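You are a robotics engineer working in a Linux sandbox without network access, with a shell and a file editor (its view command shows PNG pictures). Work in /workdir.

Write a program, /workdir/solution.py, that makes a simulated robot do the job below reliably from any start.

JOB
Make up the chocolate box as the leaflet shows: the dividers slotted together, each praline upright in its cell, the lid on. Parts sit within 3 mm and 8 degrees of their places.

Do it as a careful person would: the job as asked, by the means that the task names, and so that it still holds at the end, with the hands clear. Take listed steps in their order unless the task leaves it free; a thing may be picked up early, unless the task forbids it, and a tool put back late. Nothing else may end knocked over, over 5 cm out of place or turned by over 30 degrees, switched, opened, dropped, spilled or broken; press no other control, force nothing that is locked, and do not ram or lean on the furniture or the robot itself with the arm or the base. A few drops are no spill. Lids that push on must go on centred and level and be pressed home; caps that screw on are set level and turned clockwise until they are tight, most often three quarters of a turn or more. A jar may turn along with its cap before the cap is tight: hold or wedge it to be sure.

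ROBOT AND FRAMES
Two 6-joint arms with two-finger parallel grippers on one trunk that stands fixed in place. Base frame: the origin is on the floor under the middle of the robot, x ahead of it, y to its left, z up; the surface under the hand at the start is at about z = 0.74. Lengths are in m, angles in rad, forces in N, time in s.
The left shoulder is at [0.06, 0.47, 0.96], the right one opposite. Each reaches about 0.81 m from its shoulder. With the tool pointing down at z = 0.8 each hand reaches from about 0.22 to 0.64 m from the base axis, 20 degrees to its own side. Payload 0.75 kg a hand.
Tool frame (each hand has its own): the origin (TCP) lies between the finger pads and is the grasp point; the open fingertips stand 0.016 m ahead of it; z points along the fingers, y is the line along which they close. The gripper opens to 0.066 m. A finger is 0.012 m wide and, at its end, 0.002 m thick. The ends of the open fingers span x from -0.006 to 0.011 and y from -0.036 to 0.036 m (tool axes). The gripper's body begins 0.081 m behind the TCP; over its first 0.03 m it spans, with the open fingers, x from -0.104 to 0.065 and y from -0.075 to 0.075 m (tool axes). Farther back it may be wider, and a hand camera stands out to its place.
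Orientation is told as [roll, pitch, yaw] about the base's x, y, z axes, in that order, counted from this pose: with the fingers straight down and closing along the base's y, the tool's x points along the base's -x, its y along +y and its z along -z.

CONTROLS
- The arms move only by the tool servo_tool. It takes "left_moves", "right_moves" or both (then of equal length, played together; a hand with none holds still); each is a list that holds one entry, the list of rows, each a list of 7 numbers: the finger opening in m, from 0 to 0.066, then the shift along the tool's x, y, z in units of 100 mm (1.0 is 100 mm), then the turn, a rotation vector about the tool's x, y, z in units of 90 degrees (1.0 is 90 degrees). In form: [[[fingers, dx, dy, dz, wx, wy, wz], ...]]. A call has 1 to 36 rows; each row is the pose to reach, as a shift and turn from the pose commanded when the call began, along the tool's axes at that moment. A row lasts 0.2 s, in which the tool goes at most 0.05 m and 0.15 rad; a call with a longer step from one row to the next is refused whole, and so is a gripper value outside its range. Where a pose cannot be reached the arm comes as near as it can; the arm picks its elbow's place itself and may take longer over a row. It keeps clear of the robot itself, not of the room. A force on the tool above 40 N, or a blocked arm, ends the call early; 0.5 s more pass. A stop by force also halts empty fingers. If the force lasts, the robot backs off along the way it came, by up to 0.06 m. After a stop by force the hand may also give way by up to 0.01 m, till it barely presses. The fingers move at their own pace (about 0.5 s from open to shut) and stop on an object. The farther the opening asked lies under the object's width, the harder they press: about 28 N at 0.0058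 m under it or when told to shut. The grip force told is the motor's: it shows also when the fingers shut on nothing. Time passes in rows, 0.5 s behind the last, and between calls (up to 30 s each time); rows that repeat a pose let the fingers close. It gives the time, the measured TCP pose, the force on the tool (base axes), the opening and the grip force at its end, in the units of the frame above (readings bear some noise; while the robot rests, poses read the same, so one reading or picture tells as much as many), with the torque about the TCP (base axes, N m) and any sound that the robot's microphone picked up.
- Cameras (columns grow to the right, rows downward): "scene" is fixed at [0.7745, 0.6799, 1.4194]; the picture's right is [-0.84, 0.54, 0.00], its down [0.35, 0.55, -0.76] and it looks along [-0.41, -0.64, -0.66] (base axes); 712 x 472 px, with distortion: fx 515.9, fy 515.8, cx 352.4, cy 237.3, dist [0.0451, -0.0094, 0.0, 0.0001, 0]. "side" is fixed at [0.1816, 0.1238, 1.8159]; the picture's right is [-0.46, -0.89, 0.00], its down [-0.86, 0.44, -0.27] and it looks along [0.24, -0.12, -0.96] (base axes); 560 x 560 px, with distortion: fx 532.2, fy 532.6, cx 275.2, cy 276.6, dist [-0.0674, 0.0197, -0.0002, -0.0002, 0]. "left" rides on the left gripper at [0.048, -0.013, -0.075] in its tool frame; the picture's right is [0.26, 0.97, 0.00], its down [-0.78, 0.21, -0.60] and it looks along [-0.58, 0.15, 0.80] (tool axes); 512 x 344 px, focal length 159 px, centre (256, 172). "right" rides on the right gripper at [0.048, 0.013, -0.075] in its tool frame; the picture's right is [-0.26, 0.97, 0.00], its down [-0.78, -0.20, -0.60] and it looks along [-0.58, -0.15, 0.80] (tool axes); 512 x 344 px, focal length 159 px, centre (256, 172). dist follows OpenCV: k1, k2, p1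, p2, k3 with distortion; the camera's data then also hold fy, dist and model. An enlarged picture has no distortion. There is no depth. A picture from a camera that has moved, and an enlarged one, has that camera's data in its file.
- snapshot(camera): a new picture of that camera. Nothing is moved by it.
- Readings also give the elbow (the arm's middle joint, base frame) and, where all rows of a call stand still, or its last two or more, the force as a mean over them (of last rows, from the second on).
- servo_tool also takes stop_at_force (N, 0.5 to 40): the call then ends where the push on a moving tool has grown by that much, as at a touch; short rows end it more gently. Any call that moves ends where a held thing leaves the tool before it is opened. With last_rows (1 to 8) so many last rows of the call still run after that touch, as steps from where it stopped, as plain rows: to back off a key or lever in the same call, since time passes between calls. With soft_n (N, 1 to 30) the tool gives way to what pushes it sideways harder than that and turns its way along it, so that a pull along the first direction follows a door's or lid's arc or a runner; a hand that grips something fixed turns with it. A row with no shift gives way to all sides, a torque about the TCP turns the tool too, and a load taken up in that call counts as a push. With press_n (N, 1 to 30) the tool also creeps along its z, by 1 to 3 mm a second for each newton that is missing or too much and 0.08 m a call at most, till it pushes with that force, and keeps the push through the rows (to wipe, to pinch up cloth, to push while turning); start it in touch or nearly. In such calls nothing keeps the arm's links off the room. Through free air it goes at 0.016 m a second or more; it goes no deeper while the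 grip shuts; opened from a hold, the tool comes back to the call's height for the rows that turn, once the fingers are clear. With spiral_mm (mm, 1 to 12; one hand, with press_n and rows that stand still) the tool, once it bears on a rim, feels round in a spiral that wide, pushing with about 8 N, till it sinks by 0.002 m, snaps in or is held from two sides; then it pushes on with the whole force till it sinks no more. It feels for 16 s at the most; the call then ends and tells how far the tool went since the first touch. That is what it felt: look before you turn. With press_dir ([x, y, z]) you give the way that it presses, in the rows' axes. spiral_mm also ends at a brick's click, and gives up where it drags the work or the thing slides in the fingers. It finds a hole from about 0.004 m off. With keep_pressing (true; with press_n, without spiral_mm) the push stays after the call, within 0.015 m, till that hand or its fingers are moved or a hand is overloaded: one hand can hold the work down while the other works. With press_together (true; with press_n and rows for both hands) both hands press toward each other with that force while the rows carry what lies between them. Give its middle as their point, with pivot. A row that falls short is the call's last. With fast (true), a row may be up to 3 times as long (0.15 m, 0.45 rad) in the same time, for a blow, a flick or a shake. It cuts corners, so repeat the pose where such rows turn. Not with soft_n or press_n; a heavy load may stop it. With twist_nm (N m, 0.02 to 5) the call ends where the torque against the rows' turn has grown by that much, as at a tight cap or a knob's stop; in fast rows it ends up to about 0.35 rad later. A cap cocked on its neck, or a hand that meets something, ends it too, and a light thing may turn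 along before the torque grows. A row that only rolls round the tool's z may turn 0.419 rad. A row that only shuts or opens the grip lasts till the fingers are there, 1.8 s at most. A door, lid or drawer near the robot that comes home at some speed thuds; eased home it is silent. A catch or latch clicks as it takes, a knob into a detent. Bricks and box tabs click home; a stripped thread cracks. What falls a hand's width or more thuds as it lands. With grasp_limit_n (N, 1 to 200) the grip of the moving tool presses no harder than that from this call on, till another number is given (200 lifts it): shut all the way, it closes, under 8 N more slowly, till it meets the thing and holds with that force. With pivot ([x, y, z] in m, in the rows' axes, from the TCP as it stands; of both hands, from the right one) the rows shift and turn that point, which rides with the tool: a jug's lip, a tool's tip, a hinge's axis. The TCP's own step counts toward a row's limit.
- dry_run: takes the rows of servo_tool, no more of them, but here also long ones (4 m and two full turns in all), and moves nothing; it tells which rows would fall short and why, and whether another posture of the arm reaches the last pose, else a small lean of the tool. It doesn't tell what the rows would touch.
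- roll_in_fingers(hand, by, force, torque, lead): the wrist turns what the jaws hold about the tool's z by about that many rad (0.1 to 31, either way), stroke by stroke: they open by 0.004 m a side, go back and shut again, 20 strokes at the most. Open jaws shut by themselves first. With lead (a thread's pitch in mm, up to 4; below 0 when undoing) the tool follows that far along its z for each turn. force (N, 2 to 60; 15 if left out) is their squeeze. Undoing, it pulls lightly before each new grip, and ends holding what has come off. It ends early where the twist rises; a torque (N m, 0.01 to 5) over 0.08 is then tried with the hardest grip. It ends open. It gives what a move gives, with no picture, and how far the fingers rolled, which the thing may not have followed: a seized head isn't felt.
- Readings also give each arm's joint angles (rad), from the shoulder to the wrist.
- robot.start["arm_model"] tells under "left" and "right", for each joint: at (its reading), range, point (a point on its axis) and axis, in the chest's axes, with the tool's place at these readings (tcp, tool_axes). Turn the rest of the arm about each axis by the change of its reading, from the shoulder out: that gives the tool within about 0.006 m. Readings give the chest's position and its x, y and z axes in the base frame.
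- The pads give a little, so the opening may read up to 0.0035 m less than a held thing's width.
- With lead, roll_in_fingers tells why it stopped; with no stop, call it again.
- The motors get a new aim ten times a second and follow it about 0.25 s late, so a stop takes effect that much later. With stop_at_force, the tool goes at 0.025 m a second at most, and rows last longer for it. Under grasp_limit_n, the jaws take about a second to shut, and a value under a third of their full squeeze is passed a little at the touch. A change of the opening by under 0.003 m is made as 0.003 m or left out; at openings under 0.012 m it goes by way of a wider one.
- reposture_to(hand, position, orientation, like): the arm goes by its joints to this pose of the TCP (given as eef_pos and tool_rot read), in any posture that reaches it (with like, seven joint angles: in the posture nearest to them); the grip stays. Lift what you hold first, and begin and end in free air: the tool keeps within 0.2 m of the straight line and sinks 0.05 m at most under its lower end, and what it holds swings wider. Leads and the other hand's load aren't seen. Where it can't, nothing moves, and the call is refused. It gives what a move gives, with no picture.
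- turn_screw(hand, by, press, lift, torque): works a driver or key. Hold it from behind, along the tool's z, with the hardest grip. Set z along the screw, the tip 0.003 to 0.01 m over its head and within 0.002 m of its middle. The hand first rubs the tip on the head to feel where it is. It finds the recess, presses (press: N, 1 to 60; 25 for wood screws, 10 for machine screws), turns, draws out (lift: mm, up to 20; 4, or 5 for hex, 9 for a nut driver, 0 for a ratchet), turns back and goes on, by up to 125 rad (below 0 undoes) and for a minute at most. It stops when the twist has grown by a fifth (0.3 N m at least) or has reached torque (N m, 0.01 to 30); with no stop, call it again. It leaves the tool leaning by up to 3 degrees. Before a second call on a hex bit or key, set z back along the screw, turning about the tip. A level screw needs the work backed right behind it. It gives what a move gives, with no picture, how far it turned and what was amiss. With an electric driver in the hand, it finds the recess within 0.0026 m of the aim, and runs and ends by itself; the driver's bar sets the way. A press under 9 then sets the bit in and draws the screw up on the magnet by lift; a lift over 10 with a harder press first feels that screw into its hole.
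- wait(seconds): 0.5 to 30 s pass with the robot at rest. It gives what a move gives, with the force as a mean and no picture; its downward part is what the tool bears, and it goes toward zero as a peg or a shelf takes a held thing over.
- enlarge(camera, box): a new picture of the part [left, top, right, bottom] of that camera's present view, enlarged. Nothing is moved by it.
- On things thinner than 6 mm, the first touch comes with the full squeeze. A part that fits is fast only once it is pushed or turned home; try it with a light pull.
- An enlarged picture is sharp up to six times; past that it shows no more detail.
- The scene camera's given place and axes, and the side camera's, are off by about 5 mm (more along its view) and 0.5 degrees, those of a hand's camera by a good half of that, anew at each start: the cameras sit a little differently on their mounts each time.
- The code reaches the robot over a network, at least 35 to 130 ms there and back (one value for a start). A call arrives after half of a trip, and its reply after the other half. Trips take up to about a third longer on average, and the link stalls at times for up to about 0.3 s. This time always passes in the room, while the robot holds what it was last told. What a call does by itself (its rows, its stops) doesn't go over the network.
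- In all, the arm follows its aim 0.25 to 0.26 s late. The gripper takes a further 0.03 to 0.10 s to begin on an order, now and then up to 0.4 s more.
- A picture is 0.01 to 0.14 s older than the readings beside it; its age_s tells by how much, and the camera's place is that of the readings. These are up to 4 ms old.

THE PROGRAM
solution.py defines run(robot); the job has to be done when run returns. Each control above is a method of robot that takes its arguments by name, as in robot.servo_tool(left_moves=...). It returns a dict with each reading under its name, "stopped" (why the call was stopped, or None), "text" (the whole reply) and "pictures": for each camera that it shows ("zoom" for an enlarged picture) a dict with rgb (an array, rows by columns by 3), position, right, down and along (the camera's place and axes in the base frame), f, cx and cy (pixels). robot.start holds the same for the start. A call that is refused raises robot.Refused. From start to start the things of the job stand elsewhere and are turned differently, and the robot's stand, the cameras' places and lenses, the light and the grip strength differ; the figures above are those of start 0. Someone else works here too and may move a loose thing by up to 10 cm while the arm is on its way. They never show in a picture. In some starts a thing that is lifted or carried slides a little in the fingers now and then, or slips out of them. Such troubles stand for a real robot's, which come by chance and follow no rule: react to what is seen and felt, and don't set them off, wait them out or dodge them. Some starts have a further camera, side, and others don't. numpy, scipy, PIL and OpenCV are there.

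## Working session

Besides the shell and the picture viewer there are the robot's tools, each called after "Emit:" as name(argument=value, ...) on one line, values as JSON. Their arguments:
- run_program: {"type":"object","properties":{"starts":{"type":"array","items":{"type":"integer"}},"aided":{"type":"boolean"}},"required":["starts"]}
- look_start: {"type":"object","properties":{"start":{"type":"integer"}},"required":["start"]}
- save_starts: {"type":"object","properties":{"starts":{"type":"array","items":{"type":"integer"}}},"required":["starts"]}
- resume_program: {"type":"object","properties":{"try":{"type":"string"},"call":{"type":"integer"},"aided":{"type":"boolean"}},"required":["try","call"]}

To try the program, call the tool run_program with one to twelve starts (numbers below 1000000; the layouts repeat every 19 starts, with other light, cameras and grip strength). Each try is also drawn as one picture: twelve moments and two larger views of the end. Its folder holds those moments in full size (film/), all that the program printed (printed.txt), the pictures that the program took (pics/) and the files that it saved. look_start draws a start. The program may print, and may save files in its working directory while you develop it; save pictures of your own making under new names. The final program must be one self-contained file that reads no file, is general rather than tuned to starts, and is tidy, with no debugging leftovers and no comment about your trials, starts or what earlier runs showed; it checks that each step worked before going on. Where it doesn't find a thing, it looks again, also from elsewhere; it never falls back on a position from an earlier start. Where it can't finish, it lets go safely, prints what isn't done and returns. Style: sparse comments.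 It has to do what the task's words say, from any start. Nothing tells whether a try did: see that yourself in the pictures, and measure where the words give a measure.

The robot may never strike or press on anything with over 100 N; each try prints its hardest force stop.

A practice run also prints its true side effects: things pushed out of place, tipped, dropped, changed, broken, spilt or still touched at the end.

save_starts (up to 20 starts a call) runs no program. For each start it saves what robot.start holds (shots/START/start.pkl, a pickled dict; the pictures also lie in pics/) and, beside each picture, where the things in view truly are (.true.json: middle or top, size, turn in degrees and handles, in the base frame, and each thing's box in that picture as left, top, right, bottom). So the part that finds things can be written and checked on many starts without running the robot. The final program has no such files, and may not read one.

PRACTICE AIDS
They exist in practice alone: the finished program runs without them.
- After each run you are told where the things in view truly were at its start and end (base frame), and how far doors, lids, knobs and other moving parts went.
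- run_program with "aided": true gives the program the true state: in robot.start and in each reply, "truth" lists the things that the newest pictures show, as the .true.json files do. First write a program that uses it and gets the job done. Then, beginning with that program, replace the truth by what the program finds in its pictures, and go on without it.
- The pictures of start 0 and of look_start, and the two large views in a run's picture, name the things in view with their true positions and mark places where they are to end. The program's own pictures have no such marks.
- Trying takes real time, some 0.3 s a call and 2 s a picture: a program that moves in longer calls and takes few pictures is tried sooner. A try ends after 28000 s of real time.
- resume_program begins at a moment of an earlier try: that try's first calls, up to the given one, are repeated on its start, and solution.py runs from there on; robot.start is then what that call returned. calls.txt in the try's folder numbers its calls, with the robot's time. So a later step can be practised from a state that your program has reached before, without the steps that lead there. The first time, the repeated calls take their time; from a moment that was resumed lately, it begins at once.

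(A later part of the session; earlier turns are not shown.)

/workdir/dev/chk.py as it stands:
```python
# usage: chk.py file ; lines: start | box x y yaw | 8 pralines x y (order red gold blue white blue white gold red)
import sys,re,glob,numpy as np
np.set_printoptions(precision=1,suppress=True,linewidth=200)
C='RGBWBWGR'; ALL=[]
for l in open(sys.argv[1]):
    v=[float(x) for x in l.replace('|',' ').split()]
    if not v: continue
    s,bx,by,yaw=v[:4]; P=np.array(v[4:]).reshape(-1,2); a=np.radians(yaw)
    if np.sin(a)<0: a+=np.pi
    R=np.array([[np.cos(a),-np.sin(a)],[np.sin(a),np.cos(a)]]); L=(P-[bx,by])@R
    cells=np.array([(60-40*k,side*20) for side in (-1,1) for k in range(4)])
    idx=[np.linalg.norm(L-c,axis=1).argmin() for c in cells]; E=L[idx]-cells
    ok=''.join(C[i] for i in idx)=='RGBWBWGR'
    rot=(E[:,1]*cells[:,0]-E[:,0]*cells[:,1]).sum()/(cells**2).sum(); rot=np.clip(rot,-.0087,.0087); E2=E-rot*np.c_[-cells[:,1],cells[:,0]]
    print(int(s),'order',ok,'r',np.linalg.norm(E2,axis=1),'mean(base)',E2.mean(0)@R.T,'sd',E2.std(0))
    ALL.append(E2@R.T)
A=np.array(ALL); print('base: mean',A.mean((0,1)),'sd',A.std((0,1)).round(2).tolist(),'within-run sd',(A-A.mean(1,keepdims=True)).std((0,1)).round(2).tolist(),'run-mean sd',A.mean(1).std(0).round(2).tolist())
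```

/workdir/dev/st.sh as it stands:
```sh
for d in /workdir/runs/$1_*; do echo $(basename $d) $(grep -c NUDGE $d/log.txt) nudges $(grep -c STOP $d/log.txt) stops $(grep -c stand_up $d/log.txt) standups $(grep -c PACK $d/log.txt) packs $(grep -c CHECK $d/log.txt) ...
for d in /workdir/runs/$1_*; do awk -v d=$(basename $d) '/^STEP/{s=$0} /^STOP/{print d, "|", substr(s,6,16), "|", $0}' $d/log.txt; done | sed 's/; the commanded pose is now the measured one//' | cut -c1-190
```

Emit:
run_program(starts=[227,228,229,230,231,232,233,234,236,237,238,239])

```text
start 227: the program ran to its end; ended at 798 s after 671 calls; force stops 0; side effects: none; picture: runs/052_start227/film.png
truly, at the start (base frame, m): chocolate box middle [0.489, 0.162, 0.755], turned 78.0 degrees; long divider middle [0.556, 0.43, 0.756], turned -89.0 degrees; short divider middle [0.485, 0.509, 0.756], turned -89.0 degrees; short divider middle [0.487, 0.389, 0.756], turned -89.0 degrees; short divider middle [0.422, 0.378, 0.756], turned -89.0 degrees; red praline middle [0.383, -0.045, 0.756], turned 37.0 degrees; gold praline middle [0.434, -0.232, 0.756], turned 74.0 degrees; blue praline middle [0.53, -0.025, 0.757], turned 117.0 degrees; white praline middle [0.469, -0.029, 0.756], turned -58.0 degrees; blue praline middle [0.322, 0.029, 0.75], turned -91.0 degrees; white praline middle [0.333, -0.275, 0.756], turned 135.0 degrees; gold praline middle [0.557, -0.154, 0.756], turned -17.0 degrees; red praline middle [0.443, 0.01, 0.75], turned 117.0 degrees; chocolate box lid middle [0.34, 0.374, 0.765], turned -101.0 degrees; chocolate box parts board middle [0.441, 0.448, 0.746], turned -89.0 degrees; chocolate box parts board middle [0.423, -0.144, 0.743], turned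 -91.0 degrees
truly, at the end (base frame, m): chocolate box middle [0.36, 0.084, 0.755], turned 149.0 degrees; long divider middle [0.361, 0.084, 0.753], turned -31.0 degrees; short divider middle [0.395, 0.063, 0.753], turned -121.0 degrees; short divider middle [0.36, 0.084, 0.754], turned 59.0 degrees; short divider middle [0.327, 0.104, 0.753], turned 59.0 degrees; red praline middle [0.319, 0.132, 0.753], turned 52.0 degrees; gold praline middle [0.354, 0.112, 0.753], turned 104.0 degrees; blue praline middle [0.387, 0.091, 0.754], turned 133.0 degrees; white praline middle [0.333, 0.077, 0.753], turned -44.0 degrees; blue praline middle [0.299, 0.098, 0.754], turned 60.0 degrees; white praline middle [0.423, 0.071, 0.753], turned 164.0 degrees; gold praline middle [0.368, 0.057, 0.753], turned 12.0 degrees; red praline middle [0.401, 0.037, 0.753], turned 73.0 degrees; chocolate box lid middle [0.36, 0.085, 0.776], turned -31.0 degrees; chocolate box parts board middle [0.436, 0.448, 0.746], turned -89.0 degrees; chocolate box parts board middle [0.423, -0.144, 0.743], turned -91.0 degrees
The chocolate box is made up.

start 228: the program ran to its end; ended at 784 s after 634 calls; force stops 0; side effects: none; picture: runs/052_start228/film.png
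truly, at the start (base frame, m): chocolate box middle [0.457, 0.015, 0.755], turned -112.0 degrees; long divider middle [0.558, 0.287, 0.756], turned -102.0 degrees; short divider middle [0.507, 0.38, 0.756], turned -102.0 degrees; short divider middle [0.482, 0.263, 0.756], turned -102.0 degrees; short divider middle [0.416, 0.267, 0.756], turned -102.0 degrees; red praline middle [0.374, -0.179, 0.756], turned -118.0 degrees; gold praline middle [0.29, -0.151, 0.753], turned -178.0 degrees; blue praline middle [0.31, -0.217, 0.757], turned -153.0 degrees; white praline middle [0.507, -0.338, 0.756], turned 77.0 degrees; blue praline middle [0.583, -0.221, 0.757], turned -34.0 degrees; white praline middle [0.521, -0.279, 0.756], turned 93.0 degrees; gold praline middle [0.326, -0.328, 0.756], turned 179.0 degrees; red praline middle [0.418, -0.289, 0.756], turned 136.0 degrees; chocolate box lid middle [0.354, 0.351, 0.765], turned -102.0 degrees; chocolate box parts board middle [0.456, -0.265, 0.743], turned -77.0 degrees; chocolate box parts board middle [0.45, 0.331, 0.746], turned -102.0 degrees
truly, at the end (base frame, m): chocolate box middle [0.317, 0.027, 0.755], turned -90.0 degrees; long divider middle [0.316, 0.027, 0.754], turned -90.0 degrees; short divider middle [0.316, 0.027, 0.753], turned 0.0 degrees; short divider middle [0.316, -0.013, 0.753], turned 180.0 degrees; short divider middle [0.316, 0.067, 0.753], turned -180.0 degrees; red praline middle [0.297, -0.033, 0.753], turned -119.0 degrees; gold praline middle [0.298, 0.007, 0.753], turned 127.0 degrees; blue praline middle [0.337, 0.007, 0.754], turned -153.0 degrees; white praline middle [0.337, -0.034, 0.753], turned 106.0 degrees; blue praline middle [0.299, 0.087, 0.754], turned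 40.0 degrees; white praline middle [0.298, 0.047, 0.753], turned 107.0 degrees; gold praline middle [0.338, 0.048, 0.753], turned -167.0 degrees; red praline middle [0.337, 0.087, 0.753], turned 166.0 degrees; chocolate box lid middle [0.316, 0.027, 0.776], turned -90.0 degrees; chocolate box parts board middle [0.451, 0.331, 0.746], turned -102.0 degrees; chocolate box parts board middle [0.456, -0.265, 0.743], turned -77.0 degrees
The chocolate box is made up.

start 229: the program ran to its end; ended at 899 s after 770 calls; force stops 0; side effects: none; picture: runs/052_start229/film.png
truly, at the start (base frame, m): chocolate box middle [0.522, 0.037, 0.755], turned 97.0 degrees; long divider middle [0.621, 0.271, 0.756], turned -90.0 degrees; short divider middle [0.551, 0.351, 0.756], turned -90.0 degrees; short divider middle [0.551, 0.231, 0.756], turned -90.0 degrees; short divider middle [0.486, 0.221, 0.756], turned -90.0 degrees; red praline middle [0.489, -0.145, 0.75], turned 105.0 degrees; gold praline middle [0.549, -0.206, 0.756], turned -149.0 degrees; blue praline middle [0.435, -0.294, 0.757], turned 80.0 degrees; white praline middle [0.358, -0.25, 0.756], turned 101.0 degrees; blue praline middle [0.5, -0.248, 0.757], turned 15.0 degrees; white praline middle [0.557, -0.425, 0.756], turned 144.0 degrees; gold praline middle [0.415, -0.351, 0.756], turned 154.0 degrees; red praline middle [0.41, -0.233, 0.756], turned 51.0 degrees; chocolate box lid middle [0.424, 0.406, 0.765], turned -96.0 degrees; chocolate box parts board middle [0.507, -0.302, 0.743], turned -89.0 degrees; chocolate box parts board middle [0.506, 0.291, 0.746], turned -90.0 degrees
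truly, at the end (base frame, m): chocolate box middle [0.364, 0.048, 0.755], turned 90.0 degrees; long divider middle [0.364, 0.048, 0.753], turned -90.0 degrees; short divider middle [0.364, 0.008, 0.754], turned 180.0 degrees; short divider middle [0.364, 0.088, 0.753], turned -179.0 degrees; short divider middle [0.364, 0.048, 0.754], turned -179.0 degrees; red praline middle [0.345, -0.013, 0.753], turned 106.0 degrees; gold praline middle [0.344, 0.027, 0.753], turned -149.0 degrees; blue praline middle [0.385, 0.027, 0.754], turned 95.0 degrees; white praline middle [0.385, -0.012, 0.753], turned 117.0 degrees; blue praline middle [0.345, 0.107, 0.754], turned 105.0 degrees; white praline middle [0.344, 0.066, 0.753], turned -111.0 degrees; gold praline middle [0.383, 0.067, 0.753], turned -162.0 degrees; red praline middle [0.383, 0.108, 0.753], turned 119.0 degrees; chocolate box lid middle [0.364, 0.048, 0.776], turned -90.0 degrees; chocolate box parts board middle [0.507, -0.302, 0.743], turned -89.0 degrees; chocolate box parts board middle [0.505, 0.292, 0.746], turned -90.0 degrees
Backing off: stopped in row 1 (right hand): the held thing left the tool.
The chocolate box is made up.

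start 230: the program ran to its end; ended at 761 s after 604 calls; force stops 0; side effects: none; picture: runs/052_start230/film.png
truly, at the start (base frame, m): chocolate box middle [0.465, 0.044, 0.755], turned -91.0 degrees; long divider middle [0.55, 0.292, 0.756], turned -90.0 degrees; short divider middle [0.48, 0.372, 0.756], turned -90.0 degrees; short divider middle [0.479, 0.252, 0.756], turned -90.0 degrees; short divider middle [0.414, 0.243, 0.756], turned -90.0 degrees; red praline middle [0.318, -0.335, 0.756], turned 123.0 degrees; gold praline middle [0.449, -0.388, 0.753], turned -113.0 degrees; blue praline middle [0.52, -0.281, 0.757], turned -40.0 degrees; white praline middle [0.332, -0.274, 0.756], turned 103.0 degrees; blue praline middle [0.396, -0.355, 0.757], turned -33.0 degrees; white praline middle [0.313, -0.232, 0.756], turned -174.0 degrees; gold praline middle [0.435, -0.196, 0.756], turned -34.0 degrees; red praline middle [0.586, -0.277, 0.756], turned 94.0 degrees; chocolate box lid middle [0.312, 0.249, 0.764], turned 93.0 degrees; chocolate box parts board middle [0.448, -0.24, 0.743], turned -90.0 degrees; chocolate box parts board middle [0.435, 0.313, 0.746], turned -90.0 degrees
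truly, at the end (base frame, m): chocolate box middle [0.316, 0.027, 0.755], turned -90.0 degrees; long divider middle [0.316, 0.027, 0.753], turned -90.0 degrees; short divider middle [0.316, 0.026, 0.754], turned 180.0 degrees; short divider middle [0.316, 0.066, 0.753], turned 180.0 degrees; short divider middle [0.316, -0.014, 0.754], turned 180.0 degrees; red praline middle [0.336, 0.086, 0.753], turned -178.0 degrees; gold praline middle [0.296, 0.006, 0.753], turned -133.0 degrees; blue praline middle [0.297, 0.086, 0.754], turned 50.0 degrees; white praline middle [0.336, -0.034, 0.753], turned 118.0 degrees; blue praline middle [0.335, 0.006, 0.754], turned -2.0 degrees; white praline middle [0.296, 0.047, 0.753], turned -98.0 degrees; gold praline middle [0.337, 0.047, 0.753], turned -20.0 degrees; red praline middle [0.297, -0.034, 0.753], turned 90.0 degrees; chocolate box lid middle [0.316, 0.027, 0.776], turned -90.0 degrees; chocolate box parts board middle [0.437, 0.313, 0.746], turned -90.0 degrees; chocolate box parts board middle [0.448, -0.24, 0.743], turned -90.0 degrees
Backing off: stopped in row 11 (right hand): the held thing left the tool.
The chocolate box is made up.

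start 231: the program ran to its end; ended at 864 s after 678 calls; force stops 0; side effects: none; picture: runs/052_start231/film.png
truly, at the start (base frame, m): chocolate box middle [0.515, 0.121, 0.755], turned 157.0 degrees; long divider middle [0.574, 0.383, 0.756], turned -86.0 degrees; short divider middle [0.499, 0.457, 0.756], turned -86.0 degrees; short divider middle [0.507, 0.338, 0.756], turned -86.0 degrees; short divider middle [0.443, 0.323, 0.756], turned -86.0 degrees; red praline middle [0.27, -0.236, 0.751], turned 93.0 degrees; gold praline middle [0.491, -0.261, 0.756], turned 99.0 degrees; blue praline middle [0.329, -0.06, 0.757], turned -134.0 degrees; white praline middle [0.466, -0.023, 0.75], turned -46.0 degrees; blue praline middle [0.56, -0.239, 0.757], turned 115.0 degrees; white praline middle [0.394, -0.108, 0.756], turned 106.0 degrees; gold praline middle [0.41, -0.236, 0.756], turned -143.0 degrees; red praline middle [0.367, -0.323, 0.756], turned 57.0 degrees; chocolate box lid middle [0.36, 0.387, 0.765], turned -86.0 degrees; chocolate box parts board middle [0.451, -0.199, 0.743], turned -95.0 degrees
truly, at the end (base frame, m): chocolate box middle [0.364, 0.057, 0.755], turned 150.0 degrees; long divider middle [0.364, 0.057, 0.753], turned -30.0 degrees; short divider middle [0.364, 0.057, 0.754], turned 60.0 degrees; short divider middle [0.399, 0.036, 0.754], turned 60.0 degrees; short divider middle [0.33, 0.076, 0.753], turned 60.0 degrees; red praline middle [0.406, 0.01, 0.753], turned 120.0 degrees; gold praline middle [0.371, 0.03, 0.753], turned 135.0 degrees; blue praline middle [0.391, 0.064, 0.754], turned -133.0 degrees; white praline middle [0.337, 0.051, 0.753], turned -45.0 degrees; blue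 praline middle [0.303, 0.069, 0.754], turned 176.0 degrees; white praline middle [0.426, 0.044, 0.753], turned 107.0 degrees; gold praline middle [0.356, 0.084, 0.753], turned -110.0 degrees; red praline middle [0.323, 0.104, 0.753], turned 88.0 degrees; chocolate box lid middle [0.363, 0.057, 0.776], turned -30.0 degrees; chocolate box parts board middle [0.457, 0.394, 0.746], turned -86.0 degrees; chocolate box parts board middle [0.451, -0.199, 0.743], turned -95.0 degrees
The chocolate box is made up.

start 232: the program ran to its end; ended at 917 s after 770 calls; force stops 0; side effects: none; picture: runs/052_start232/film.png
truly, at the start (base frame, m): chocolate box middle [0.498, 0.15, 0.755], turned 138.0 degrees; long divider middle [0.539, 0.391, 0.756], turned -93.0 degrees; short divider middle [0.473, 0.474, 0.756], turned -93.0 degrees; short divider middle [0.467, 0.355, 0.756], turned -93.0 degrees; short divider middle [0.402, 0.348, 0.756], turned -93.0 degrees; red praline middle [0.33, -0.011, 0.756], turned 171.0 degrees; gold praline middle [0.404, -0.213, 0.756], turned -50.0 degrees; blue praline middle [0.594, -0.225, 0.757], turned 154.0 degrees; white praline middle [0.414, -0.277, 0.756], turned -54.0 degrees; blue praline middle [0.459, -0.209, 0.757], turned -151.0 degrees; white praline middle [0.39, -0.005, 0.756], turned 64.0 degrees; gold praline middle [0.595, -0.165, 0.756], turned 29.0 degrees; red praline middle [0.544, -0.14, 0.756], turned 108.0 degrees; chocolate box lid middle [0.363, 0.488, 0.765], turned -28.0 degrees; chocolate box parts board middle [0.459, -0.148, 0.743], turned -97.0 degrees; chocolate box parts board middle [0.425, 0.417, 0.746], turned -93.0 degrees
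truly, at the end (base frame, m): chocolate box middle [0.372, 0.088, 0.755], turned 149.0 degrees; long divider middle [0.372, 0.088, 0.753], turned -31.0 degrees; short divider middle [0.372, 0.088, 0.753], turned -123.0 degrees; short divider middle [0.406, 0.068, 0.753], turned 59.0 degrees; short divider middle [0.338, 0.109, 0.753], turned 58.0 degrees; red praline middle [0.331, 0.136, 0.753], turned -175.0 degrees; gold praline middle [0.367, 0.116, 0.753], turned -7.0 degrees; blue praline middle [0.312, 0.103, 0.754], turned -160.0 degrees; white praline middle [0.434, 0.074, 0.753], turned -26.0 degrees; blue praline middle [0.4, 0.095, 0.754], turned -136.0 degrees; white praline middle [0.346, 0.082, 0.753], turned 64.0 degrees; gold praline middle [0.379, 0.062, 0.753], turned 58.0 degrees; red praline middle [0.414, 0.039, 0.753], turned 121.0 degrees; chocolate box lid middle [0.372, 0.089, 0.776], turned -31.0 degrees; chocolate box parts board middle [0.424, 0.417, 0.746], turned -93.0 degrees; chocolate box parts board middle [0.459, -0.148, 0.743], turned -97.0 degrees
The chocolate box is made up.

start 233: the program ran to its end; ended at 856 s after 688 calls; force stops 0; side effects: none; picture: runs/052_start233/film.png
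truly, at the start (base frame, m): chocolate box middle [0.491, 0.096, 0.755], turned -26.0 degrees; long divider middle [0.572, 0.341, 0.756], turned -87.0 degrees; short divider middle [0.497, 0.417, 0.756], turned -87.0 degrees; short divider middle [0.504, 0.297, 0.756], turned -87.0 degrees; short divider middle [0.44, 0.284, 0.756], turned -87.0 degrees; red praline middle [0.36, -0.317, 0.756], turned -16.0 degrees; gold praline middle [0.561, -0.235, 0.756], turned -120.0 degrees; blue praline middle [0.465, -0.129, 0.757], turned 67.0 degrees; white praline middle [0.597, -0.033, 0.75], turned 165.0 degrees; blue praline middle [0.448, -0.336, 0.757], turned 11.0 degrees; white praline middle [0.573, -0.172, 0.756], turned 21.0 degrees; gold praline middle [0.467, -0.278, 0.756], turned -116.0 degrees; red praline middle [0.3, -0.325, 0.756], turned -123.0 degrees; chocolate box lid middle [0.374, 0.418, 0.765], turned -174.0 degrees; chocolate box parts board middle [0.443, -0.208, 0.743], turned -91.0 degrees
truly, at the end (base frame, m): chocolate box middle [0.314, 0.027, 0.755], turned -90.0 degrees; long divider middle [0.314, 0.027, 0.753], turned -91.0 degrees; short divider middle [0.314, 0.027, 0.753], turned 179.0 degrees; short divider middle [0.315, 0.067, 0.753], turned 179.0 degrees; short divider middle [0.313, -0.013, 0.753], turned 179.0 degrees; red praline middle [0.295, -0.032, 0.753], turned 0.0 degrees; gold praline middle [0.294, 0.007, 0.753], turned -105.0 degrees; blue praline middle [0.295, 0.087, 0.754], turned 134.0 degrees; white praline middle [0.295, 0.046, 0.753], turned 104.0 degrees; blue praline middle [0.334, 0.007, 0.754], turned 41.0 degrees; white praline middle [0.334, -0.032, 0.753], turned 51.0 degrees; gold praline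 middle [0.334, 0.046, 0.753], turned -101.0 degrees; red praline middle [0.334, 0.087, 0.753], turned -63.0 degrees; chocolate box lid middle [0.314, 0.027, 0.776], turned -91.0 degrees; chocolate box parts board middle [0.451, 0.355, 0.746], turned -87.0 degrees; chocolate box parts board middle [0.443, -0.208, 0.743], turned -91.0 degrees
The chocolate box is made up.

start 234: the program ran to its end; ended at 836 s after 704 calls; force stops 0; side effects: none; picture: runs/052_start234/film.png
truly, at the start (base frame, m): chocolate box middle [0.502, 0.14, 0.755], turned -114.0 degrees; long divider middle [0.613, 0.37, 0.756], turned -90.0 degrees; short divider middle [0.543, 0.45, 0.756], turned -90.0 degrees; short divider middle [0.543, 0.33, 0.756], turned -90.0 degrees; short divider middle [0.478, 0.32, 0.756], turned -90.0 degrees; red praline middle [0.537, -0.17, 0.756], turned 89.0 degrees; gold praline middle [0.356, -0.039, 0.753], turned -109.0 degrees; blue praline middle [0.339, -0.269, 0.755], turned 108.0 degrees; white praline middle [0.6, -0.213, 0.756], turned -158.0 degrees; blue praline middle [0.362, -0.186, 0.757], turned -68.0 degrees; white praline middle [0.46, -0.158, 0.756], turned -105.0 degrees; gold praline middle [0.659, -0.154, 0.753], turned 170.0 degrees; red praline middle [0.483, -0.337, 0.754], turned -6.0 degrees; chocolate box lid middle [0.399, 0.379, 0.765], turned 91.0 degrees; chocolate box parts board middle [0.498, -0.19, 0.743], turned -90.0 degrees; chocolate box parts board middle [0.498, 0.39, 0.746], turned -90.0 degrees
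truly, at the end (base frame, m): chocolate box middle [0.401, 0.069, 0.755], turned -30.0 degrees; long divider middle [0.401, 0.069, 0.753], turned -30.0 degrees; short divider middle [0.401, 0.069, 0.753], turned 60.0 degrees; short divider middle [0.436, 0.049, 0.753], turned 60.0 degrees; short divider middle [0.367, 0.089, 0.754], turned 59.0 degrees; red praline middle [0.359, 0.116, 0.753], turned 135.0 degrees; gold praline middle [0.394, 0.096, 0.753], turned -151.0 degrees; blue praline middle [0.34, 0.081, 0.754], turned -177.0 degrees; white praline middle [0.374, 0.062, 0.753], turned -128.0 degrees; blue praline middle [0.428, 0.076, 0.754], turned -38.0 degrees; white praline middle [0.464, 0.056, 0.753], turned -103.0 degrees; gold praline middle [0.41, 0.042, 0.753], turned -137.0 degrees; red praline middle [0.443, 0.022, 0.753], turned -47.0 degrees; chocolate box lid middle [0.401, 0.069, 0.776], turned -30.0 degrees; chocolate box parts board middle [0.496, 0.39, 0.746], turned -90.0 degrees; chocolate box parts board middle [0.498, -0.19, 0.743], turned -90.0 degrees
The chocolate box is made up.

start 236: the program ran to its end; ended at 746 s after 631 calls; force stops 0; side effects: none; picture: runs/052_start236/film.png
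truly, at the start (base frame, m): chocolate box middle [0.507, 0.097, 0.755], turned -91.0 degrees; long divider middle [0.558, 0.419, 0.756], turned -80.0 degrees; short divider middle [0.475, 0.486, 0.756], turned -80.0 degrees; short divider middle [0.495, 0.368, 0.756], turned -80.0 degrees; short divider middle [0.433, 0.347, 0.756], turned -80.0 degrees; red praline middle [0.596, -0.018, 0.754], turned 32.0 degrees; gold praline middle [0.523, -0.171, 0.756], turned 20.0 degrees; blue praline middle [0.292, -0.057, 0.757], turned 137.0 degrees; white praline middle [0.322, -0.097, 0.756], turned -87.0 degrees; blue praline middle [0.568, -0.212, 0.757], turned 167.0 degrees; white praline middle [0.325, -0.231, 0.756], turned 178.0 degrees; gold praline middle [0.366, -0.046, 0.756], turned -95.0 degrees; red praline middle [0.393, -0.205, 0.756], turned 65.0 degrees; chocolate box lid middle [0.364, 0.331, 0.765], turned 91.0 degrees; chocolate box parts board middle [0.453, -0.169, 0.743], turned -83.0 degrees; chocolate box parts board middle [0.441, 0.42, 0.746], turned -80.0 degrees
truly, at the end (base frame, m): chocolate box middle [0.359, 0.06, 0.755], turned -30.0 degrees; long divider middle [0.36, 0.06, 0.753], turned -30.0 degrees; short divider middle [0.359, 0.06, 0.754], turned 61.0 degrees; short divider middle [0.395, 0.04, 0.753], turned 61.0 degrees; short divider middle [0.325, 0.08, 0.754], turned 60.0 degrees; red praline middle [0.401, 0.013, 0.753], turned 6.0 degrees; gold praline middle [0.367, 0.033, 0.753], turned 49.0 degrees; blue praline middle [0.386, 0.068, 0.754], turned 123.0 degrees; white praline middle [0.331, 0.053, 0.753], turned -87.0 degrees; blue praline middle [0.298, 0.072, 0.754], turned -133.0 degrees; white praline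 middle [0.422, 0.048, 0.753], turned -167.0 degrees; gold praline middle [0.352, 0.087, 0.753], turned -96.0 degrees; red praline middle [0.317, 0.107, 0.753], turned 94.0 degrees; chocolate box lid middle [0.359, 0.06, 0.776], turned -30.0 degrees; chocolate box parts board middle [0.444, 0.42, 0.746], turned -80.0 degrees; chocolate box parts board middle [0.453, -0.169, 0.743], turned -83.0 degrees
Backing off: stopped in row 3 (right hand): the held thing left the tool.
The chocolate box is made up.

start 237: the program ran to its end; ended at 765 s after 652 calls; force stops 0; side effects: none; picture: runs/052_start237/film.png
truly, at the start (base frame, m): chocolate box middle [0.505, 0.096, 0.755], turned 133.0 degrees; long divider middle [0.573, 0.339, 0.756], turned -91.0 degrees; short divider middle [0.504, 0.42, 0.756], turned -91.0 degrees; short divider middle [0.502, 0.3, 0.756], turned -91.0 degrees; short divider middle [0.437, 0.291, 0.756], turned -91.0 degrees; red praline middle [0.464, -0.34, 0.756], turned 32.0 degrees; gold praline middle [0.513, -0.177, 0.756], turned -78.0 degrees; blue praline middle [0.577, -0.276, 0.757], turned -1.0 degrees; white praline middle [0.381, -0.178, 0.756], turned 135.0 degrees; blue praline middle [0.415, -0.28, 0.757], turned -95.0 degrees; white praline middle [0.293, -0.08, 0.756], turned -100.0 degrees; gold praline middle [0.48, -0.126, 0.756], turned 30.0 degrees; red praline middle [0.517, -0.251, 0.756], turned 105.0 degrees; chocolate box lid middle [0.338, 0.328, 0.765], turned -91.0 degrees; chocolate box parts board middle [0.439, -0.205, 0.743], turned -88.0 degrees
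truly, at the end (base frame, m): chocolate box middle [0.32, 0.033, 0.755], turned 90.0 degrees; long divider middle [0.32, 0.032, 0.753], turned -90.0 degrees; short divider middle [0.32, 0.032, 0.753], turned 179.0 degrees; short divider middle [0.32, 0.072, 0.753], turned -180.0 degrees; short divider middle [0.32, -0.008, 0.753], turned 180.0 degrees; red praline middle [0.34, 0.094, 0.753], turned 76.0 degrees; gold praline middle [0.34, 0.052, 0.753], turned -62.0 degrees; blue praline middle [0.3, 0.092, 0.754], turned 89.0 degrees; white praline middle [0.34, -0.028, 0.753], turned 135.0 degrees; blue praline middle [0.339, 0.012, 0.754], turned -80.0 degrees; white praline middle [0.3, 0.053, 0.753], turned -145.0 degrees; gold praline middle [0.301, 0.013, 0.753], turned 30.0 degrees; red praline middle [0.301, -0.027, 0.753], turned 120.0 degrees; chocolate box lid middle [0.321, 0.033, 0.776], turned -90.0 degrees; chocolate box parts board middle [0.459, 0.361, 0.746], turned -91.0 degrees; chocolate box parts board middle [0.439, -0.205, 0.743], turned -88.0 degrees
The chocolate box is made up.

start 238: the program ran to its end; ended at 980 s after 730 calls; force stops 0; side effects: none; picture: runs/052_start238/film.png
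truly, at the start (base frame, m): chocolate box middle [0.496, 0.033, 0.755], turned 158.0 degrees; long divider middle [0.563, 0.32, 0.756], turned -90.0 degrees; short divider middle [0.493, 0.4, 0.756], turned -90.0 degrees; short divider middle [0.493, 0.28, 0.756], turned -90.0 degrees; short divider middle [0.428, 0.27, 0.756], turned -90.0 degrees; red praline middle [0.357, -0.128, 0.756], turned -83.0 degrees; gold praline middle [0.495, -0.342, 0.756], turned 117.0 degrees; blue praline middle [0.259, -0.13, 0.75], turned 100.0 degrees; white praline middle [0.295, -0.336, 0.756], turned 144.0 degrees; blue praline middle [0.454, -0.072, 0.75], turned 12.0 degrees; white praline middle [0.441, -0.372, 0.756], turned 130.0 degrees; gold praline middle [0.407, -0.294, 0.756], turned 79.0 degrees; red praline middle [0.574, -0.185, 0.756], turned -117.0 degrees; chocolate box lid middle [0.359, 0.414, 0.765], turned 73.0 degrees; chocolate box parts board middle [0.44, -0.243, 0.743], turned -89.0 degrees; chocolate box parts board middle [0.448, 0.34, 0.746], turned -90.0 degrees
truly, at the end (base frame, m): chocolate box middle [0.312, 0.03, 0.755], turned 89.0 degrees; long divider middle [0.312, 0.029, 0.754], turned -91.0 degrees; short divider middle [0.313, 0.069, 0.753], turned 179.0 degrees; short divider middle [0.312, 0.029, 0.754], turned 179.0 degrees; short divider middle [0.312, -0.011, 0.753], turned 179.0 degrees; red praline middle [0.334, 0.09, 0.753], turned -69.0 degrees; gold praline middle [0.292, 0.01, 0.753], turned 149.0 degrees; blue praline middle [0.333, 0.008, 0.754], turned 77.0 degrees; white praline middle [0.332, -0.031, 0.753], turned 158.0 degrees; blue praline middle [0.294, 0.09, 0.754], turned -136.0 degrees; white praline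 middle [0.292, 0.049, 0.753], turned 144.0 degrees; gold praline middle [0.334, 0.048, 0.753], turned 93.0 degrees; red praline middle [0.293, -0.031, 0.753], turned -102.0 degrees; chocolate box lid middle [0.313, 0.029, 0.776], turned -91.0 degrees; chocolate box parts board middle [0.444, 0.34, 0.746], turned -90.0 degrees; chocolate box parts board middle [0.44, -0.243, 0.743], turned -89.0 degrees
The chocolate box is made up.

start 239: the program ran to its end; ended at 903 s after 773 calls; force stops 0; side effects: none; picture: runs/052_start239/film.png
truly, at the start (base frame, m): chocolate box middle [0.428, 0.139, 0.755], turned -126.0 degrees; long divider middle [0.517, 0.431, 0.756], turned -79.0 degrees; short divider middle [0.433, 0.496, 0.756], turned -79.0 degrees; short divider middle [0.455, 0.378, 0.756], turned -79.0 degrees; short divider middle [0.393, 0.356, 0.756], turned -79.0 degrees; red praline middle [0.558, 0.011, 0.754], turned -88.0 degrees; gold praline middle [0.312, -0.265, 0.756], turned -143.0 degrees; blue praline middle [0.399, -0.248, 0.757], turned 4.0 degrees; white praline middle [0.31, -0.035, 0.756], turned 141.0 degrees; blue praline middle [0.363, -0.205, 0.757], turned -176.0 degrees; white praline middle [0.473, -0.224, 0.756], turned -6.0 degrees; gold praline middle [0.472, -0.013, 0.756], turned 63.0 degrees; red praline middle [0.274, -0.144, 0.756], turned 13.0 degrees; chocolate box lid middle [0.303, 0.51, 0.765], turned 91.0 degrees; chocolate box parts board middle [0.407, -0.141, 0.743], turned -88.0 degrees; chocolate box parts board middle [0.4, 0.429, 0.746], turned -79.0 degrees
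truly, at the end (base frame, m): chocolate box middle [0.325, 0.071, 0.755], turned 150.0 degrees; long divider middle [0.324, 0.071, 0.753], turned -29.0 degrees; short divider middle [0.289, 0.091, 0.753], turned 61.0 degrees; short divider middle [0.36, 0.052, 0.754], turned 61.0 degrees; red praline middle [0.368, 0.024, 0.753], turned -75.0 degrees; gold praline middle [0.319, 0.097, 0.753], turned -128.0 degrees; blue praline middle [0.264, 0.083, 0.754], turned 79.0 degrees; white praline middle [0.297, 0.064, 0.753], turned 170.0 degrees; blue praline middle [0.351, 0.078, 0.754], turned -163.0 degrees; white praline middle [0.387, 0.058, 0.753], turned 8.0 degrees; gold praline middle [0.331, 0.044, 0.753], turned 75.0 degrees; red praline middle [0.284, 0.116, 0.753], turned 16.0 degrees; chocolate box lid middle [0.325, 0.07, 0.776], turned -30.0 degrees; chocolate box parts board middle [0.399, 0.429, 0.746], turned -79.0 degrees; chocolate box parts board middle [0.408, -0.144, 0.743], turned -88.0 degrees
The chocolate box is made up.
```

```bash
cd /workdir; cat > dev/r052.txt <<'EOF'
227 360 84 149 | 319 132 354 112 387 91 333 77 299 98 423 71 368 57 401 37
228 317 27 -90 | 297 -33 298 7 337 7 337 -34 299 87 298 47 338 48 337 87
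229 364 48 90 | 345 -13 344 27 385 27 385 -12 345 107 344 66 383 67 383 108
230 316 27 -90 | 336 86 296 6 297 86 336 -34 335 6 296 47 337 47 297 -34
231 364 57 150 | 406 10 371 30 391 64 337 51 303 69 426 44 356 84 323 104
232 372 88 149 | 331 136 367 116 312 103 434 74 400 95 346 82 379 62 414 39
233 314 27 -90 | 295 -32 294 7 295 87 295 46 334 7 334 -32 334 46 334 87
234 401 69 -30 | 359 116 394 96 340 81 374 62 428 76 464 56 410 42 443 22
236 359 60 -30 | 401 13 367 33 386 68 331 53 298 72 422 48 352 87 317 107
237 320 33 90 | 340 94 340 52 300 92 340 -28 339 12 300 53 301 13 301 -27
238 312 30 89 | 334 90 292 10 333 8 332 -31 294 90 292 49 334 48 293 -31
239 325 71 150 | 368 24 319 97 264 83 297 64 351 78 387 58 331 44 284 116
EOF
python3 dev/chk.py dev/r052.txt | cut -c1-60; bash dev/st.sh 052; grep -n "CHECK\|SQUARE\|^STEP\|CELL" runs/052_start239/log.txt | cut -c1-130
```

```text
227 order True r [0.4 1.1 0.4 1.3 1.  0.4 1.1 0.9] mean(base
228 order True r [0.5 1.4 0.2 1.  1.6 0.9 1.2 0.5] mean(base
229 order True r [0.5 1.4 1.4 0.5 1.7 1.8 0.8 1. ] mean(base
230 order True r [1.  1.  1.4 1.  1.4 0.1 1.  1.5] mean(base
231 order True r [1.  0.8 0.4 0.2 1.2 1.3 0.4 0.4] mean(base
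232 order True r [0.5 1.7 0.6 0.5 1.8 1.6 1.6 1.4] mean(base
233 order True r [0.1 1.  0.  1.  0.9 1.4 0.  1.4] mean(base
234 order True r [0.2 0.5 0.5 1.1 1.1 0.5 1.6 0.2] mean(base
236 order True r [0.3 0.6 0.6 1.  1.1 0.9 0.6 0.3] mean(base
237 order True r [1.  1.  1.5 1.  1.  0.1 1.  0.9] mean(base
238 order True r [1.2 2.4 2.1 1.1 1.2 1.3 0.4 2.2] mean(base
239 order True r [2.5 1.9 1.4 0.5 1.1 0.8 1.4 0.9] mean(base
base: mean [ 0.4 -0.2] sd [0.71, 0.71] within-run sd [0.66, 
052_start227 0 nudges 0 stops 2 standups 8 packs 6 checks 1 lid 1 carry 6 pinched 0 squared
052_start228 0 nudges 0 stops 1 standups 8 packs 6 checks 1 lid 1 carry 6 pinched 0 squared
052_start229 1 nudges 1 stops 0 standups 8 packs 5 checks 1 lid 1 carry 5 pinched 0 squared
052_start230 0 nudges 1 stops 1 standups 9 packs 4 checks 1 lid 1 carry 4 pinched 0 squared
052_start231 0 nudges 0 stops 4 standups 8 packs 4 checks 1 lid 1 carry 4 pinched 0 squared
052_start232 0 nudges 0 stops 0 standups 8 packs 4 checks 1 lid 1 carry 4 pinched 0 squared
052_start233 0 nudges 0 stops 3 standups 8 packs 5 checks 1 lid 1 carry 5 pinched 0 squared
052_start234 0 nudges 0 stops 4 standups 8 packs 4 checks 1 lid 1 carry 4 pinched 0 squared
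052_start236 0 nudges 1 stops 1 standups 9 packs 4 checks 1 lid 1 carry 4 pinched 0 squared
052_start237 0 nudges 0 stops 0 standups 8 packs 5 checks 1 lid 1 carry 5 pinched 0 squared
052_start238 0 nudges 0 stops 4 standups 8 packs 4 checks 1 lid 1 carry 4 pinched 0 squared
052_start239 8 nudges 0 stops 1 standups 8 packs 5 checks 1 lid 1 carry 5 pinched 1 squared
052_start229 | the pralines 493 | STOP right stopped in row 1 (right hand): the held thing left the tool [ 5.1  8.  -0.3] 527.7 <[367.4 107.2 782.5] [-77.5 131.   20.1]>
052_start230 | the pralines 436 | STOP right stopped in row 11 (right hand): the held thing left the tool [-0.9 -0.7  0. ] 621.0 <[ 437.  -284.4  819.9] [  43.5 -164.6    4. ]>
052_start236 | the pralines 401 | STOP right stopped in row 3 (right hand): the held thing left the tool [-1.  -0.6  0.1] 634.5 <[ 474.8 -377.3  790.5] [-22.3 168.6   2.3]>
3:STEP finding the box 0.8
64:STEP finding the parts 88.2
68:STEP finding the pralines 106.3
77:STEP bringing the box within reach 201.0
85:STEP the long divider 250.5
108: CHECK 157 <[ 0.2  1.2 -0. ] [-0.3 -0.2  0.9]> 1.8
119: CHECK 157 <[ 0.6  0.2 -0.1] [ 0.4 -0.1  0.6]> 0.5
120:STEP short divider 1 303.1
151: CHECK 77 <[-0.4  0.1  0.4] [-0.1 -0.   0.2]> 0.3
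152:STEP short divider 2 347.0
183: CHECK 77 <[ 0.3  0.9 -0.2] [0.2 0.7 0.1]> 0.9
184:STEP short divider 3 393.1
215: CHECK 77 <[-0.2  0.5  0.2] [ 0.1 -0.1 -0.7]> 1.0
216:STEP the pralines 440.3
319:STEP checking the filling 684.8
323: SQUARE <[0.4 0.3 0.6] [ 2.  -0.1  4.1]> 
330: SQUARE <[0.  0.9 0.5] [-0.4 -0.   0.6]> 
334: SQUARE <[ 0.4 -0.3 -0.1] [-2.3  0.2  0.6]> 
338: SQUARE <[-0.3  0.9  0.3] [ 0.4 -0.   0.3]> 
341: CELL 1 176 177 [-60.  20.] [-2.81  0.65  0.09] 0.64 82 
342: CELL 2 176 177 [-20.  20.] [-2.38  0.38 -0.05] 0.56 94 
343: CELL 3 176 177 [20. 20.] [-3.86 -0.04 -0.23] 0.52 89 
344: CELL 4 176 177 [60. 20.] [-2.35 -0.18  0.06] 0.61 82 
345: CELL 3 176 177 [-60. -20.] [-1.89 -1.38 -0.17] 0.58 84 
346: CELL 4 176 177 [-20. -20.] [-2.56  0.35 -0.06] 0.56 77 
347: CELL 2 176 177 [ 20. -20.] [-2.69 -0.03 -0.02] 0.48 52 
348: CELL 1 176 177 [ 60. -20.] [-3.06  0.81 -0.27] 0.66 83 
416: SQUARE <[0.1 0.9 0.5] [-0.1 -0.2  0.6]> 
420: SQUARE <[ 0.3 -0.4 -0.1] [-3.1  0.2  0.6]> 
424: SQUARE <[-0.4  1.   0.6] [-0.   0.4  0.2]> 
427: CELL 1 192 193 [-60.  20.] [ 1.96 -0.53  0.05] 0.62 85 
428: CELL 2 192 193 [-20.  20.] [ 1.49 -0.52  0.24] 0.67 103 
429: CELL 3 192 193 [20. 20.] [-1.63 -0.07 -0.19] 0.58 99 
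430: CELL 4 192 193 [60. 20.] [-0.62 -0.48  0.14] 0.64 82 
431: CELL 3 192 193 [-60. -20.] [ 1.04 -0.78 -0.15] 0.54 77 
432: CELL 4 192 193 [-20. -20.] [-1.07  0.37 -0.08] 0.59 82 
433: CELL 2 192 193 [ 20. -20.] [-1.65 -0.06 -0.1 ] 0.46 50 
434: CELL 1 192 193 [ 60. -20.] [-0.17  0.65 -0.2 ] 0.7 87 
435:STEP the lid 852.8
```

```bash
cd /workdir; for r in 030 031 032 033 034 035 036 037 038 039 040 041 042 043 045 046 052; do for d in runs/${r}_*; do [ -f $d/log.txt ] && awk -v d=$(basename $d) '/^STEP/{s=$2" "$3} /^STOP/{x=$0; sub(/.*hand\): /,"",x); sub(/;.*/,"",x); print s, "|", $2, substr(x,1,30)}' $d/log.txt; done; done | sort | uniq -c | sort -rn; ls -d runs/03[0-9]_* runs/04[0-6]_* runs/052_* | wc -l; cat src/85_lid.py
```

```text
     41 the pralines | right the held thing left the tool
     32 checking the | left the held thing left the tool
      1 the pralines | left the held thing left the tool
      1 bringing the | left the held thing left the tool
148
# ---------------------------------------------------------------- the lid

LID_PLACE = flat(0, 0, 17.5 * MM, 0)
BY_BOW = pinch(0, 0, LID_HEIGHT + 2 * MM, 0)
HANGING = (4 * MM, 1 * MM, 3 * MM, 2 * DEG, 3 * DEG, 1 * DEG)
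WIDELY = (10, 6, 3, 1.5, 1)
TWISTS = [flat(0, 0, 0, angle * DEG) for angle in (0, 7, -7, 15, -15, 180)]


def by_print(view, lid):
    """The lid's pose with the roses at its edge toward -y; the leaflet has them over the near row."""
    strip = np.array(cuboid(range(-70, 71, 2), range(-37, -27, 2), (14,))) * MM

    def redness(pose):
        pixels = view.project(pose @ strip)[None]
        return (likeness(view.colours(pixels), RED) * view.shows(pixels)).sum()

    log('print',[round(float(redness(p))) for p in both_ways(lid)])  #DBG
    return max(both_ways(lid), key=redness)


class LidStep:
    """The left hand takes the lid by its bow and presses it on, while the right hand's camera follows the box."""

    def __init__(self, table):
        self.table, self.arm = table, table.left
        self.held, self.bridge, self.on_box = BY_BOW.inv, None, False
        self.taken_at, self.failures = None, 0

    def run(self):
        for _ in range(16):
            try:
                if self.holds() and self.failures >= 2:
                    self.put_back()
                elif self.holds():
                    self.put_on()
                elif self.bridge is None:
                    self.prepare()
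                elif not self.on_box:
                    self.fetch()
                elif self.inspect():
                    return
            except Stopped:
                continue
        raise Trouble("the lid could not be put on")

    def holds(self):
        return self.arm.opening == 0 and 0.01 < self.arm.gap < 0.024

    def facing(self):
        return turned_like(self.table.box, flat(0, 0, 0, self.arm.bearing(self.table.box.p)))

    def tool(self, depth, out=0.0, tilt=0.0):
        """Holds the lid's nearest corner depth mm under the rim, out mm off the box and tilt mm below the rest."""
        box = self.facing()
        x, y = np.where((box.inv @ self.arm.chain.shoulder)[:2] > 0, 1, -1)
        corner = np.array([83 * x, 43 * y, 0]) * MM
        slant = turn([-y * tilt / 86, x * tilt / 166, 0])
        shift = np.array([out * x, out * y, -depth]) * MM + UP * RIM
        return box @ Pose(corner + shift, slant) @ Pose(-corner) @ self.held.inv

    def in_reach(self):
        return all(self.arm.can(self.tool(depth, -5), 0.595) for depth in (-45, 12))

    def watch(self, things=()):
        """The box as the right hand's camera sees it, or None."""
        table = self.table
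        pose = table.track_box(table.zoom(table.right, corners(BOX, table.box)), things)
        return pose and level(pose, TABLE)

    def sight(self, guess, sigma, others=()):
        """The lid's fit near this guess, or None; its long sides alone would fit anywhere along them."""
        fit = self.table.close_up(self.arm, LID, guess, [RED], sigma, WIDELY, others)
        if fit.share < 0.78:
            guesses = shifted(guess, range(-24, 25, 12), pitches=(0, -10, 10))
            fit = Fit.best(fit.views, LID, guesses, [RED], sigma, WIDELY, others=others)
            log('   again',fit.pose,round(fit.share,2))  #DBG
        return fit if fit.share > 0.7 else None

    def prepare(self):
        """The lid will hide the box from the left camera, so both cameras measure it beforehand."""
        table, arm = self.table, self.arm
        table.station()
        if self.in_reach():
            arm.opening = WIDE
            table.travel(arm, self.tool(-30))
            own = table.close_up(arm, BOX, level(table.box, TABLE), [RED], LEVEL, others=table.contents(table.box))
            other = self.watch()
            if own.share > 0.7 and other:
                table.box = level(own.pose, own.pose.p[2])
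                self.bridge = table.box @ other.inv
                return
        table.recover_box()

    def find(self):
        table, arm = self.table, self.arm
        arm.opening = WIDE
        for views in table.searches(arm, table.lid.p if table.lid else arm.chain.shoulder * [1, 1, 0] + [0.3, -0.08, TABLE]):
            guess = table.lid_in(views)
            if guess:
                table.visit(arm, table.viewpoint(arm, guess.p + UP * LID_HEIGHT, 0.2))
                fit = self.sight(guess, RESTING)
                if fit:
                    table.lid = by_print(*fit.views, fit.pose)
                    return
        raise Trouble("the lid is not found")

    def fetch(self):
        """Takes the lid the way round that it goes on; beyond the wrist's range, the closing fingers turn it a little."""
        table, arm = self.table, self.arm
        self.find()
        lid = table.lid @ table.box.inv @ self.facing()
        twist = next((each for each in TWISTS if all(arm.can(lid @ each @ BY_BOW + UP * up, 0.6) for up in (0, 0.05))), None)
        if twist is None:
            raise Trouble("the lid is out of reach")
        arm.opening = 0.04
        table.travel(arm, lid @ twist @ BY_BOW + UP * 0.04)
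        fit = self.sight(lid, RESTING)
        if fit:
            goal = fit.pose @ twist @ BY_BOW
            arm.line(goal + UP * 0.02, goal, step=0.008)
            arm.trim(goal, PAD, (1.5, 1, 1), 8)
            self.held, self.taken_at, self.failures = arm.pose.inv @ fit.pose @ twist, arm.pose, 0
            arm.grip(0, grasp_limit_n=200)
            log('lid gripped',arm.gap,arm.reply['left_grip_force'],self.held,round(twist.yaw/DEG),arm.q/DEG)  #DBG
            if self.holds():
                arm.line(arm.pose + UP * 0.02, arm.pose + UP * 0.07, step=0.012)
            else:
                arm.grip(0.04)

    def put_back(self):
        """Sets the lid down where it was taken, for a new grip."""
        arm = self.arm
        arm.carry(self.taken_at + UP * 0.05)
        arm.line(self.taken_at + UP * 2 * MM, step=0.006)
        arm.grip(0.04)
        arm.line(arm.pose + UP * 0.04, step=0.01)
        self.table.lid = self.taken_at @ BY_BOW.inv

    def measure(self):
        """Measures the lid in the hand and the box under it; tells whether both were seen."""
        table, arm = self.table, self.arm
        fit = self.sight(arm.pose @ self.held, HANGING)
        if fit:
            self.held = arm.pose.inv @ fit.pose
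        box = self.watch([(LID, arm.pose @ self.held)])
        log('  held',self.held)  #DBG
        if box:
            table.box = self.bridge @ box
        else:
            table.recover_box()
        return box is not None

    def put_on(self):
        """Hooks one corner over the box, draws it snug, levels the lid and presses it home."""
        table, arm = self.table, self.arm
        table.station()
        if not self.in_reach():
            return table.recover_box()
        arm.carry(self.tool(-45))
        table.lid = level(table.box, TABLE)
        if not self.measure():
            return None
        arm.line(self.tool(-6, 4.5, 8), step=0.008)
        if not self.measure():
            return None
        arm.trim(self.tool(-6, 4.5, 8), self.held.p, (1.2, 1.2, 1.5), 6)
        arm.line(self.tool(5, 4.5, 8), step=0.003)
        arm.trim(self.tool(5, 4.5, 8), self.held.p, (1.5, 1.5, 1), 4)
        log('  hooked',self.tool(5,4.5,8).inv@arm.pose,arm.force,true_lid(table))  #DBG
        home = self.tool(12.5, -5)
        arm.line(self.tool(5, -3, 8), self.tool(5, -5), home, step=0.002)
        log('  down',home.inv@arm.pose,arm.force,true_lid(table))  #DBG
        if arm.pose.p[2] - home.p[2] > 5 * MM:
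            self.failures += 1
            return arm.line(arm.pose + UP * 0.015, arm.pose + UP * 0.05, step=0.005)
        self.on_box, table.box = True, turned_like(level(home @ self.held, table.box.p[2]), table.box)
        arm.line(home + UP * -0.011, step=0.002)
        arm.send([arm.aim] * 3)
        log('  pressed',home.inv@arm.pose,arm.force,true_lid(table))  #DBG
        arm.line(home + UP * MM, step=0.004)
        arm.grip(0.034)
        return arm.line(arm.pose + UP * 0.04, step=0.01)

    def inspect(self):
        """Tells whether the lid lies level, right down on the box."""
        table, arm = self.table, self.arm
        arm.opening = WIDE
        table.visit(arm, table.viewpoint(arm, table.box.p + UP * RIM, 0.22, slant=0.3))
        home = table.box @ LID_PLACE
        lid = self.sight(home, RESTING, [(BOX, table.box)])
        log('LID',lid and (home.inv@lid.pose,round(lid.share,2)),true_lid(table))  #DBG
        self.on_box = lid is not None and abs(lid.pose.p[2] - home.p[2]) < 3 * MM and lid.pose.tilt < 2.2 * DEG
        return self.on_box
```

```bash
cd /workdir; echo "SQUARE total/None:"; cat runs/04[0-6]_*/log.txt runs/052_*/log.txt | grep -c "SQUARE"; cat runs/04[0-6]_*/log.txt runs/052_*/log.txt | grep -c "SQUARE None"; grep -l "has fallen" runs/*/log.txt; grep -h -B1 "CHECK" runs/04[0-6]_*/log.txt runs/052_*/log.txt | grep "fit:" | sed -E 's/.*> ([0-9.]+) ([0-9]+) \[.*/\1/' | sort -n | head -8 | tr '\n' ' '; grep -n "raise Trouble" src/*.py | cut -c1-140
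```

```text
SQUARE total/None:
235
0
runs/015_start23/log.txt
runs/024_start53/log.txt
runs/024_start61/log.txt
0.79 0.79 0.79 0.81 0.82 0.82 0.83 0.83 src/40_arm.py:189:                    raise Trouble("a place is out of reach")
src/40_arm.py:232:            raise Trouble("a place is out of reach")
src/60_cell.py:125:        raise Trouble("the box is not found")
src/70_table.py:121:        raise Trouble("the box is not found")
src/70_table.py:187:            raise Trouble("there is no room for the box")
src/70_table.py:200:        raise Trouble("the box could not be brought within reach")
src/70_table.py:222:            raise Trouble("the box is out of reach")
src/70_table.py:251:        raise Trouble("there is no view of the box")
src/70_table.py:288:        raise Trouble("the box is not seen")
src/75_dividers.py:48:        raise Trouble("a divider could not be set")
src/75_dividers.py:61:            raise Trouble("a divider is out of reach")
src/75_dividers.py:110:        raise Trouble("a divider is not found")
src/75_dividers.py:164:            raise Trouble("the box is out of reach")
src/75_dividers.py:233:            raise Trouble("a divider has fallen")
src/80_pralines.py:189:            raise Trouble("a praline is out of reach")
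src/80_pralines.py:255:        raise Trouble("a praline could not be set in its cell")
src/80_pralines.py:265:                raise Trouble("a praline is not found")
src/80_pralines.py:366:        raise Trouble("a praline could not be lifted out of the box")
src/85_lid.py:45:        raise Trouble("the lid could not be put on")
src/85_lid.py:106:        raise Trouble("the lid is not found")
src/85_lid.py:115:            raise Trouble("the lid is out of reach")
src/90_run.py:29:        raise Trouble("a praline could not be centred")
```

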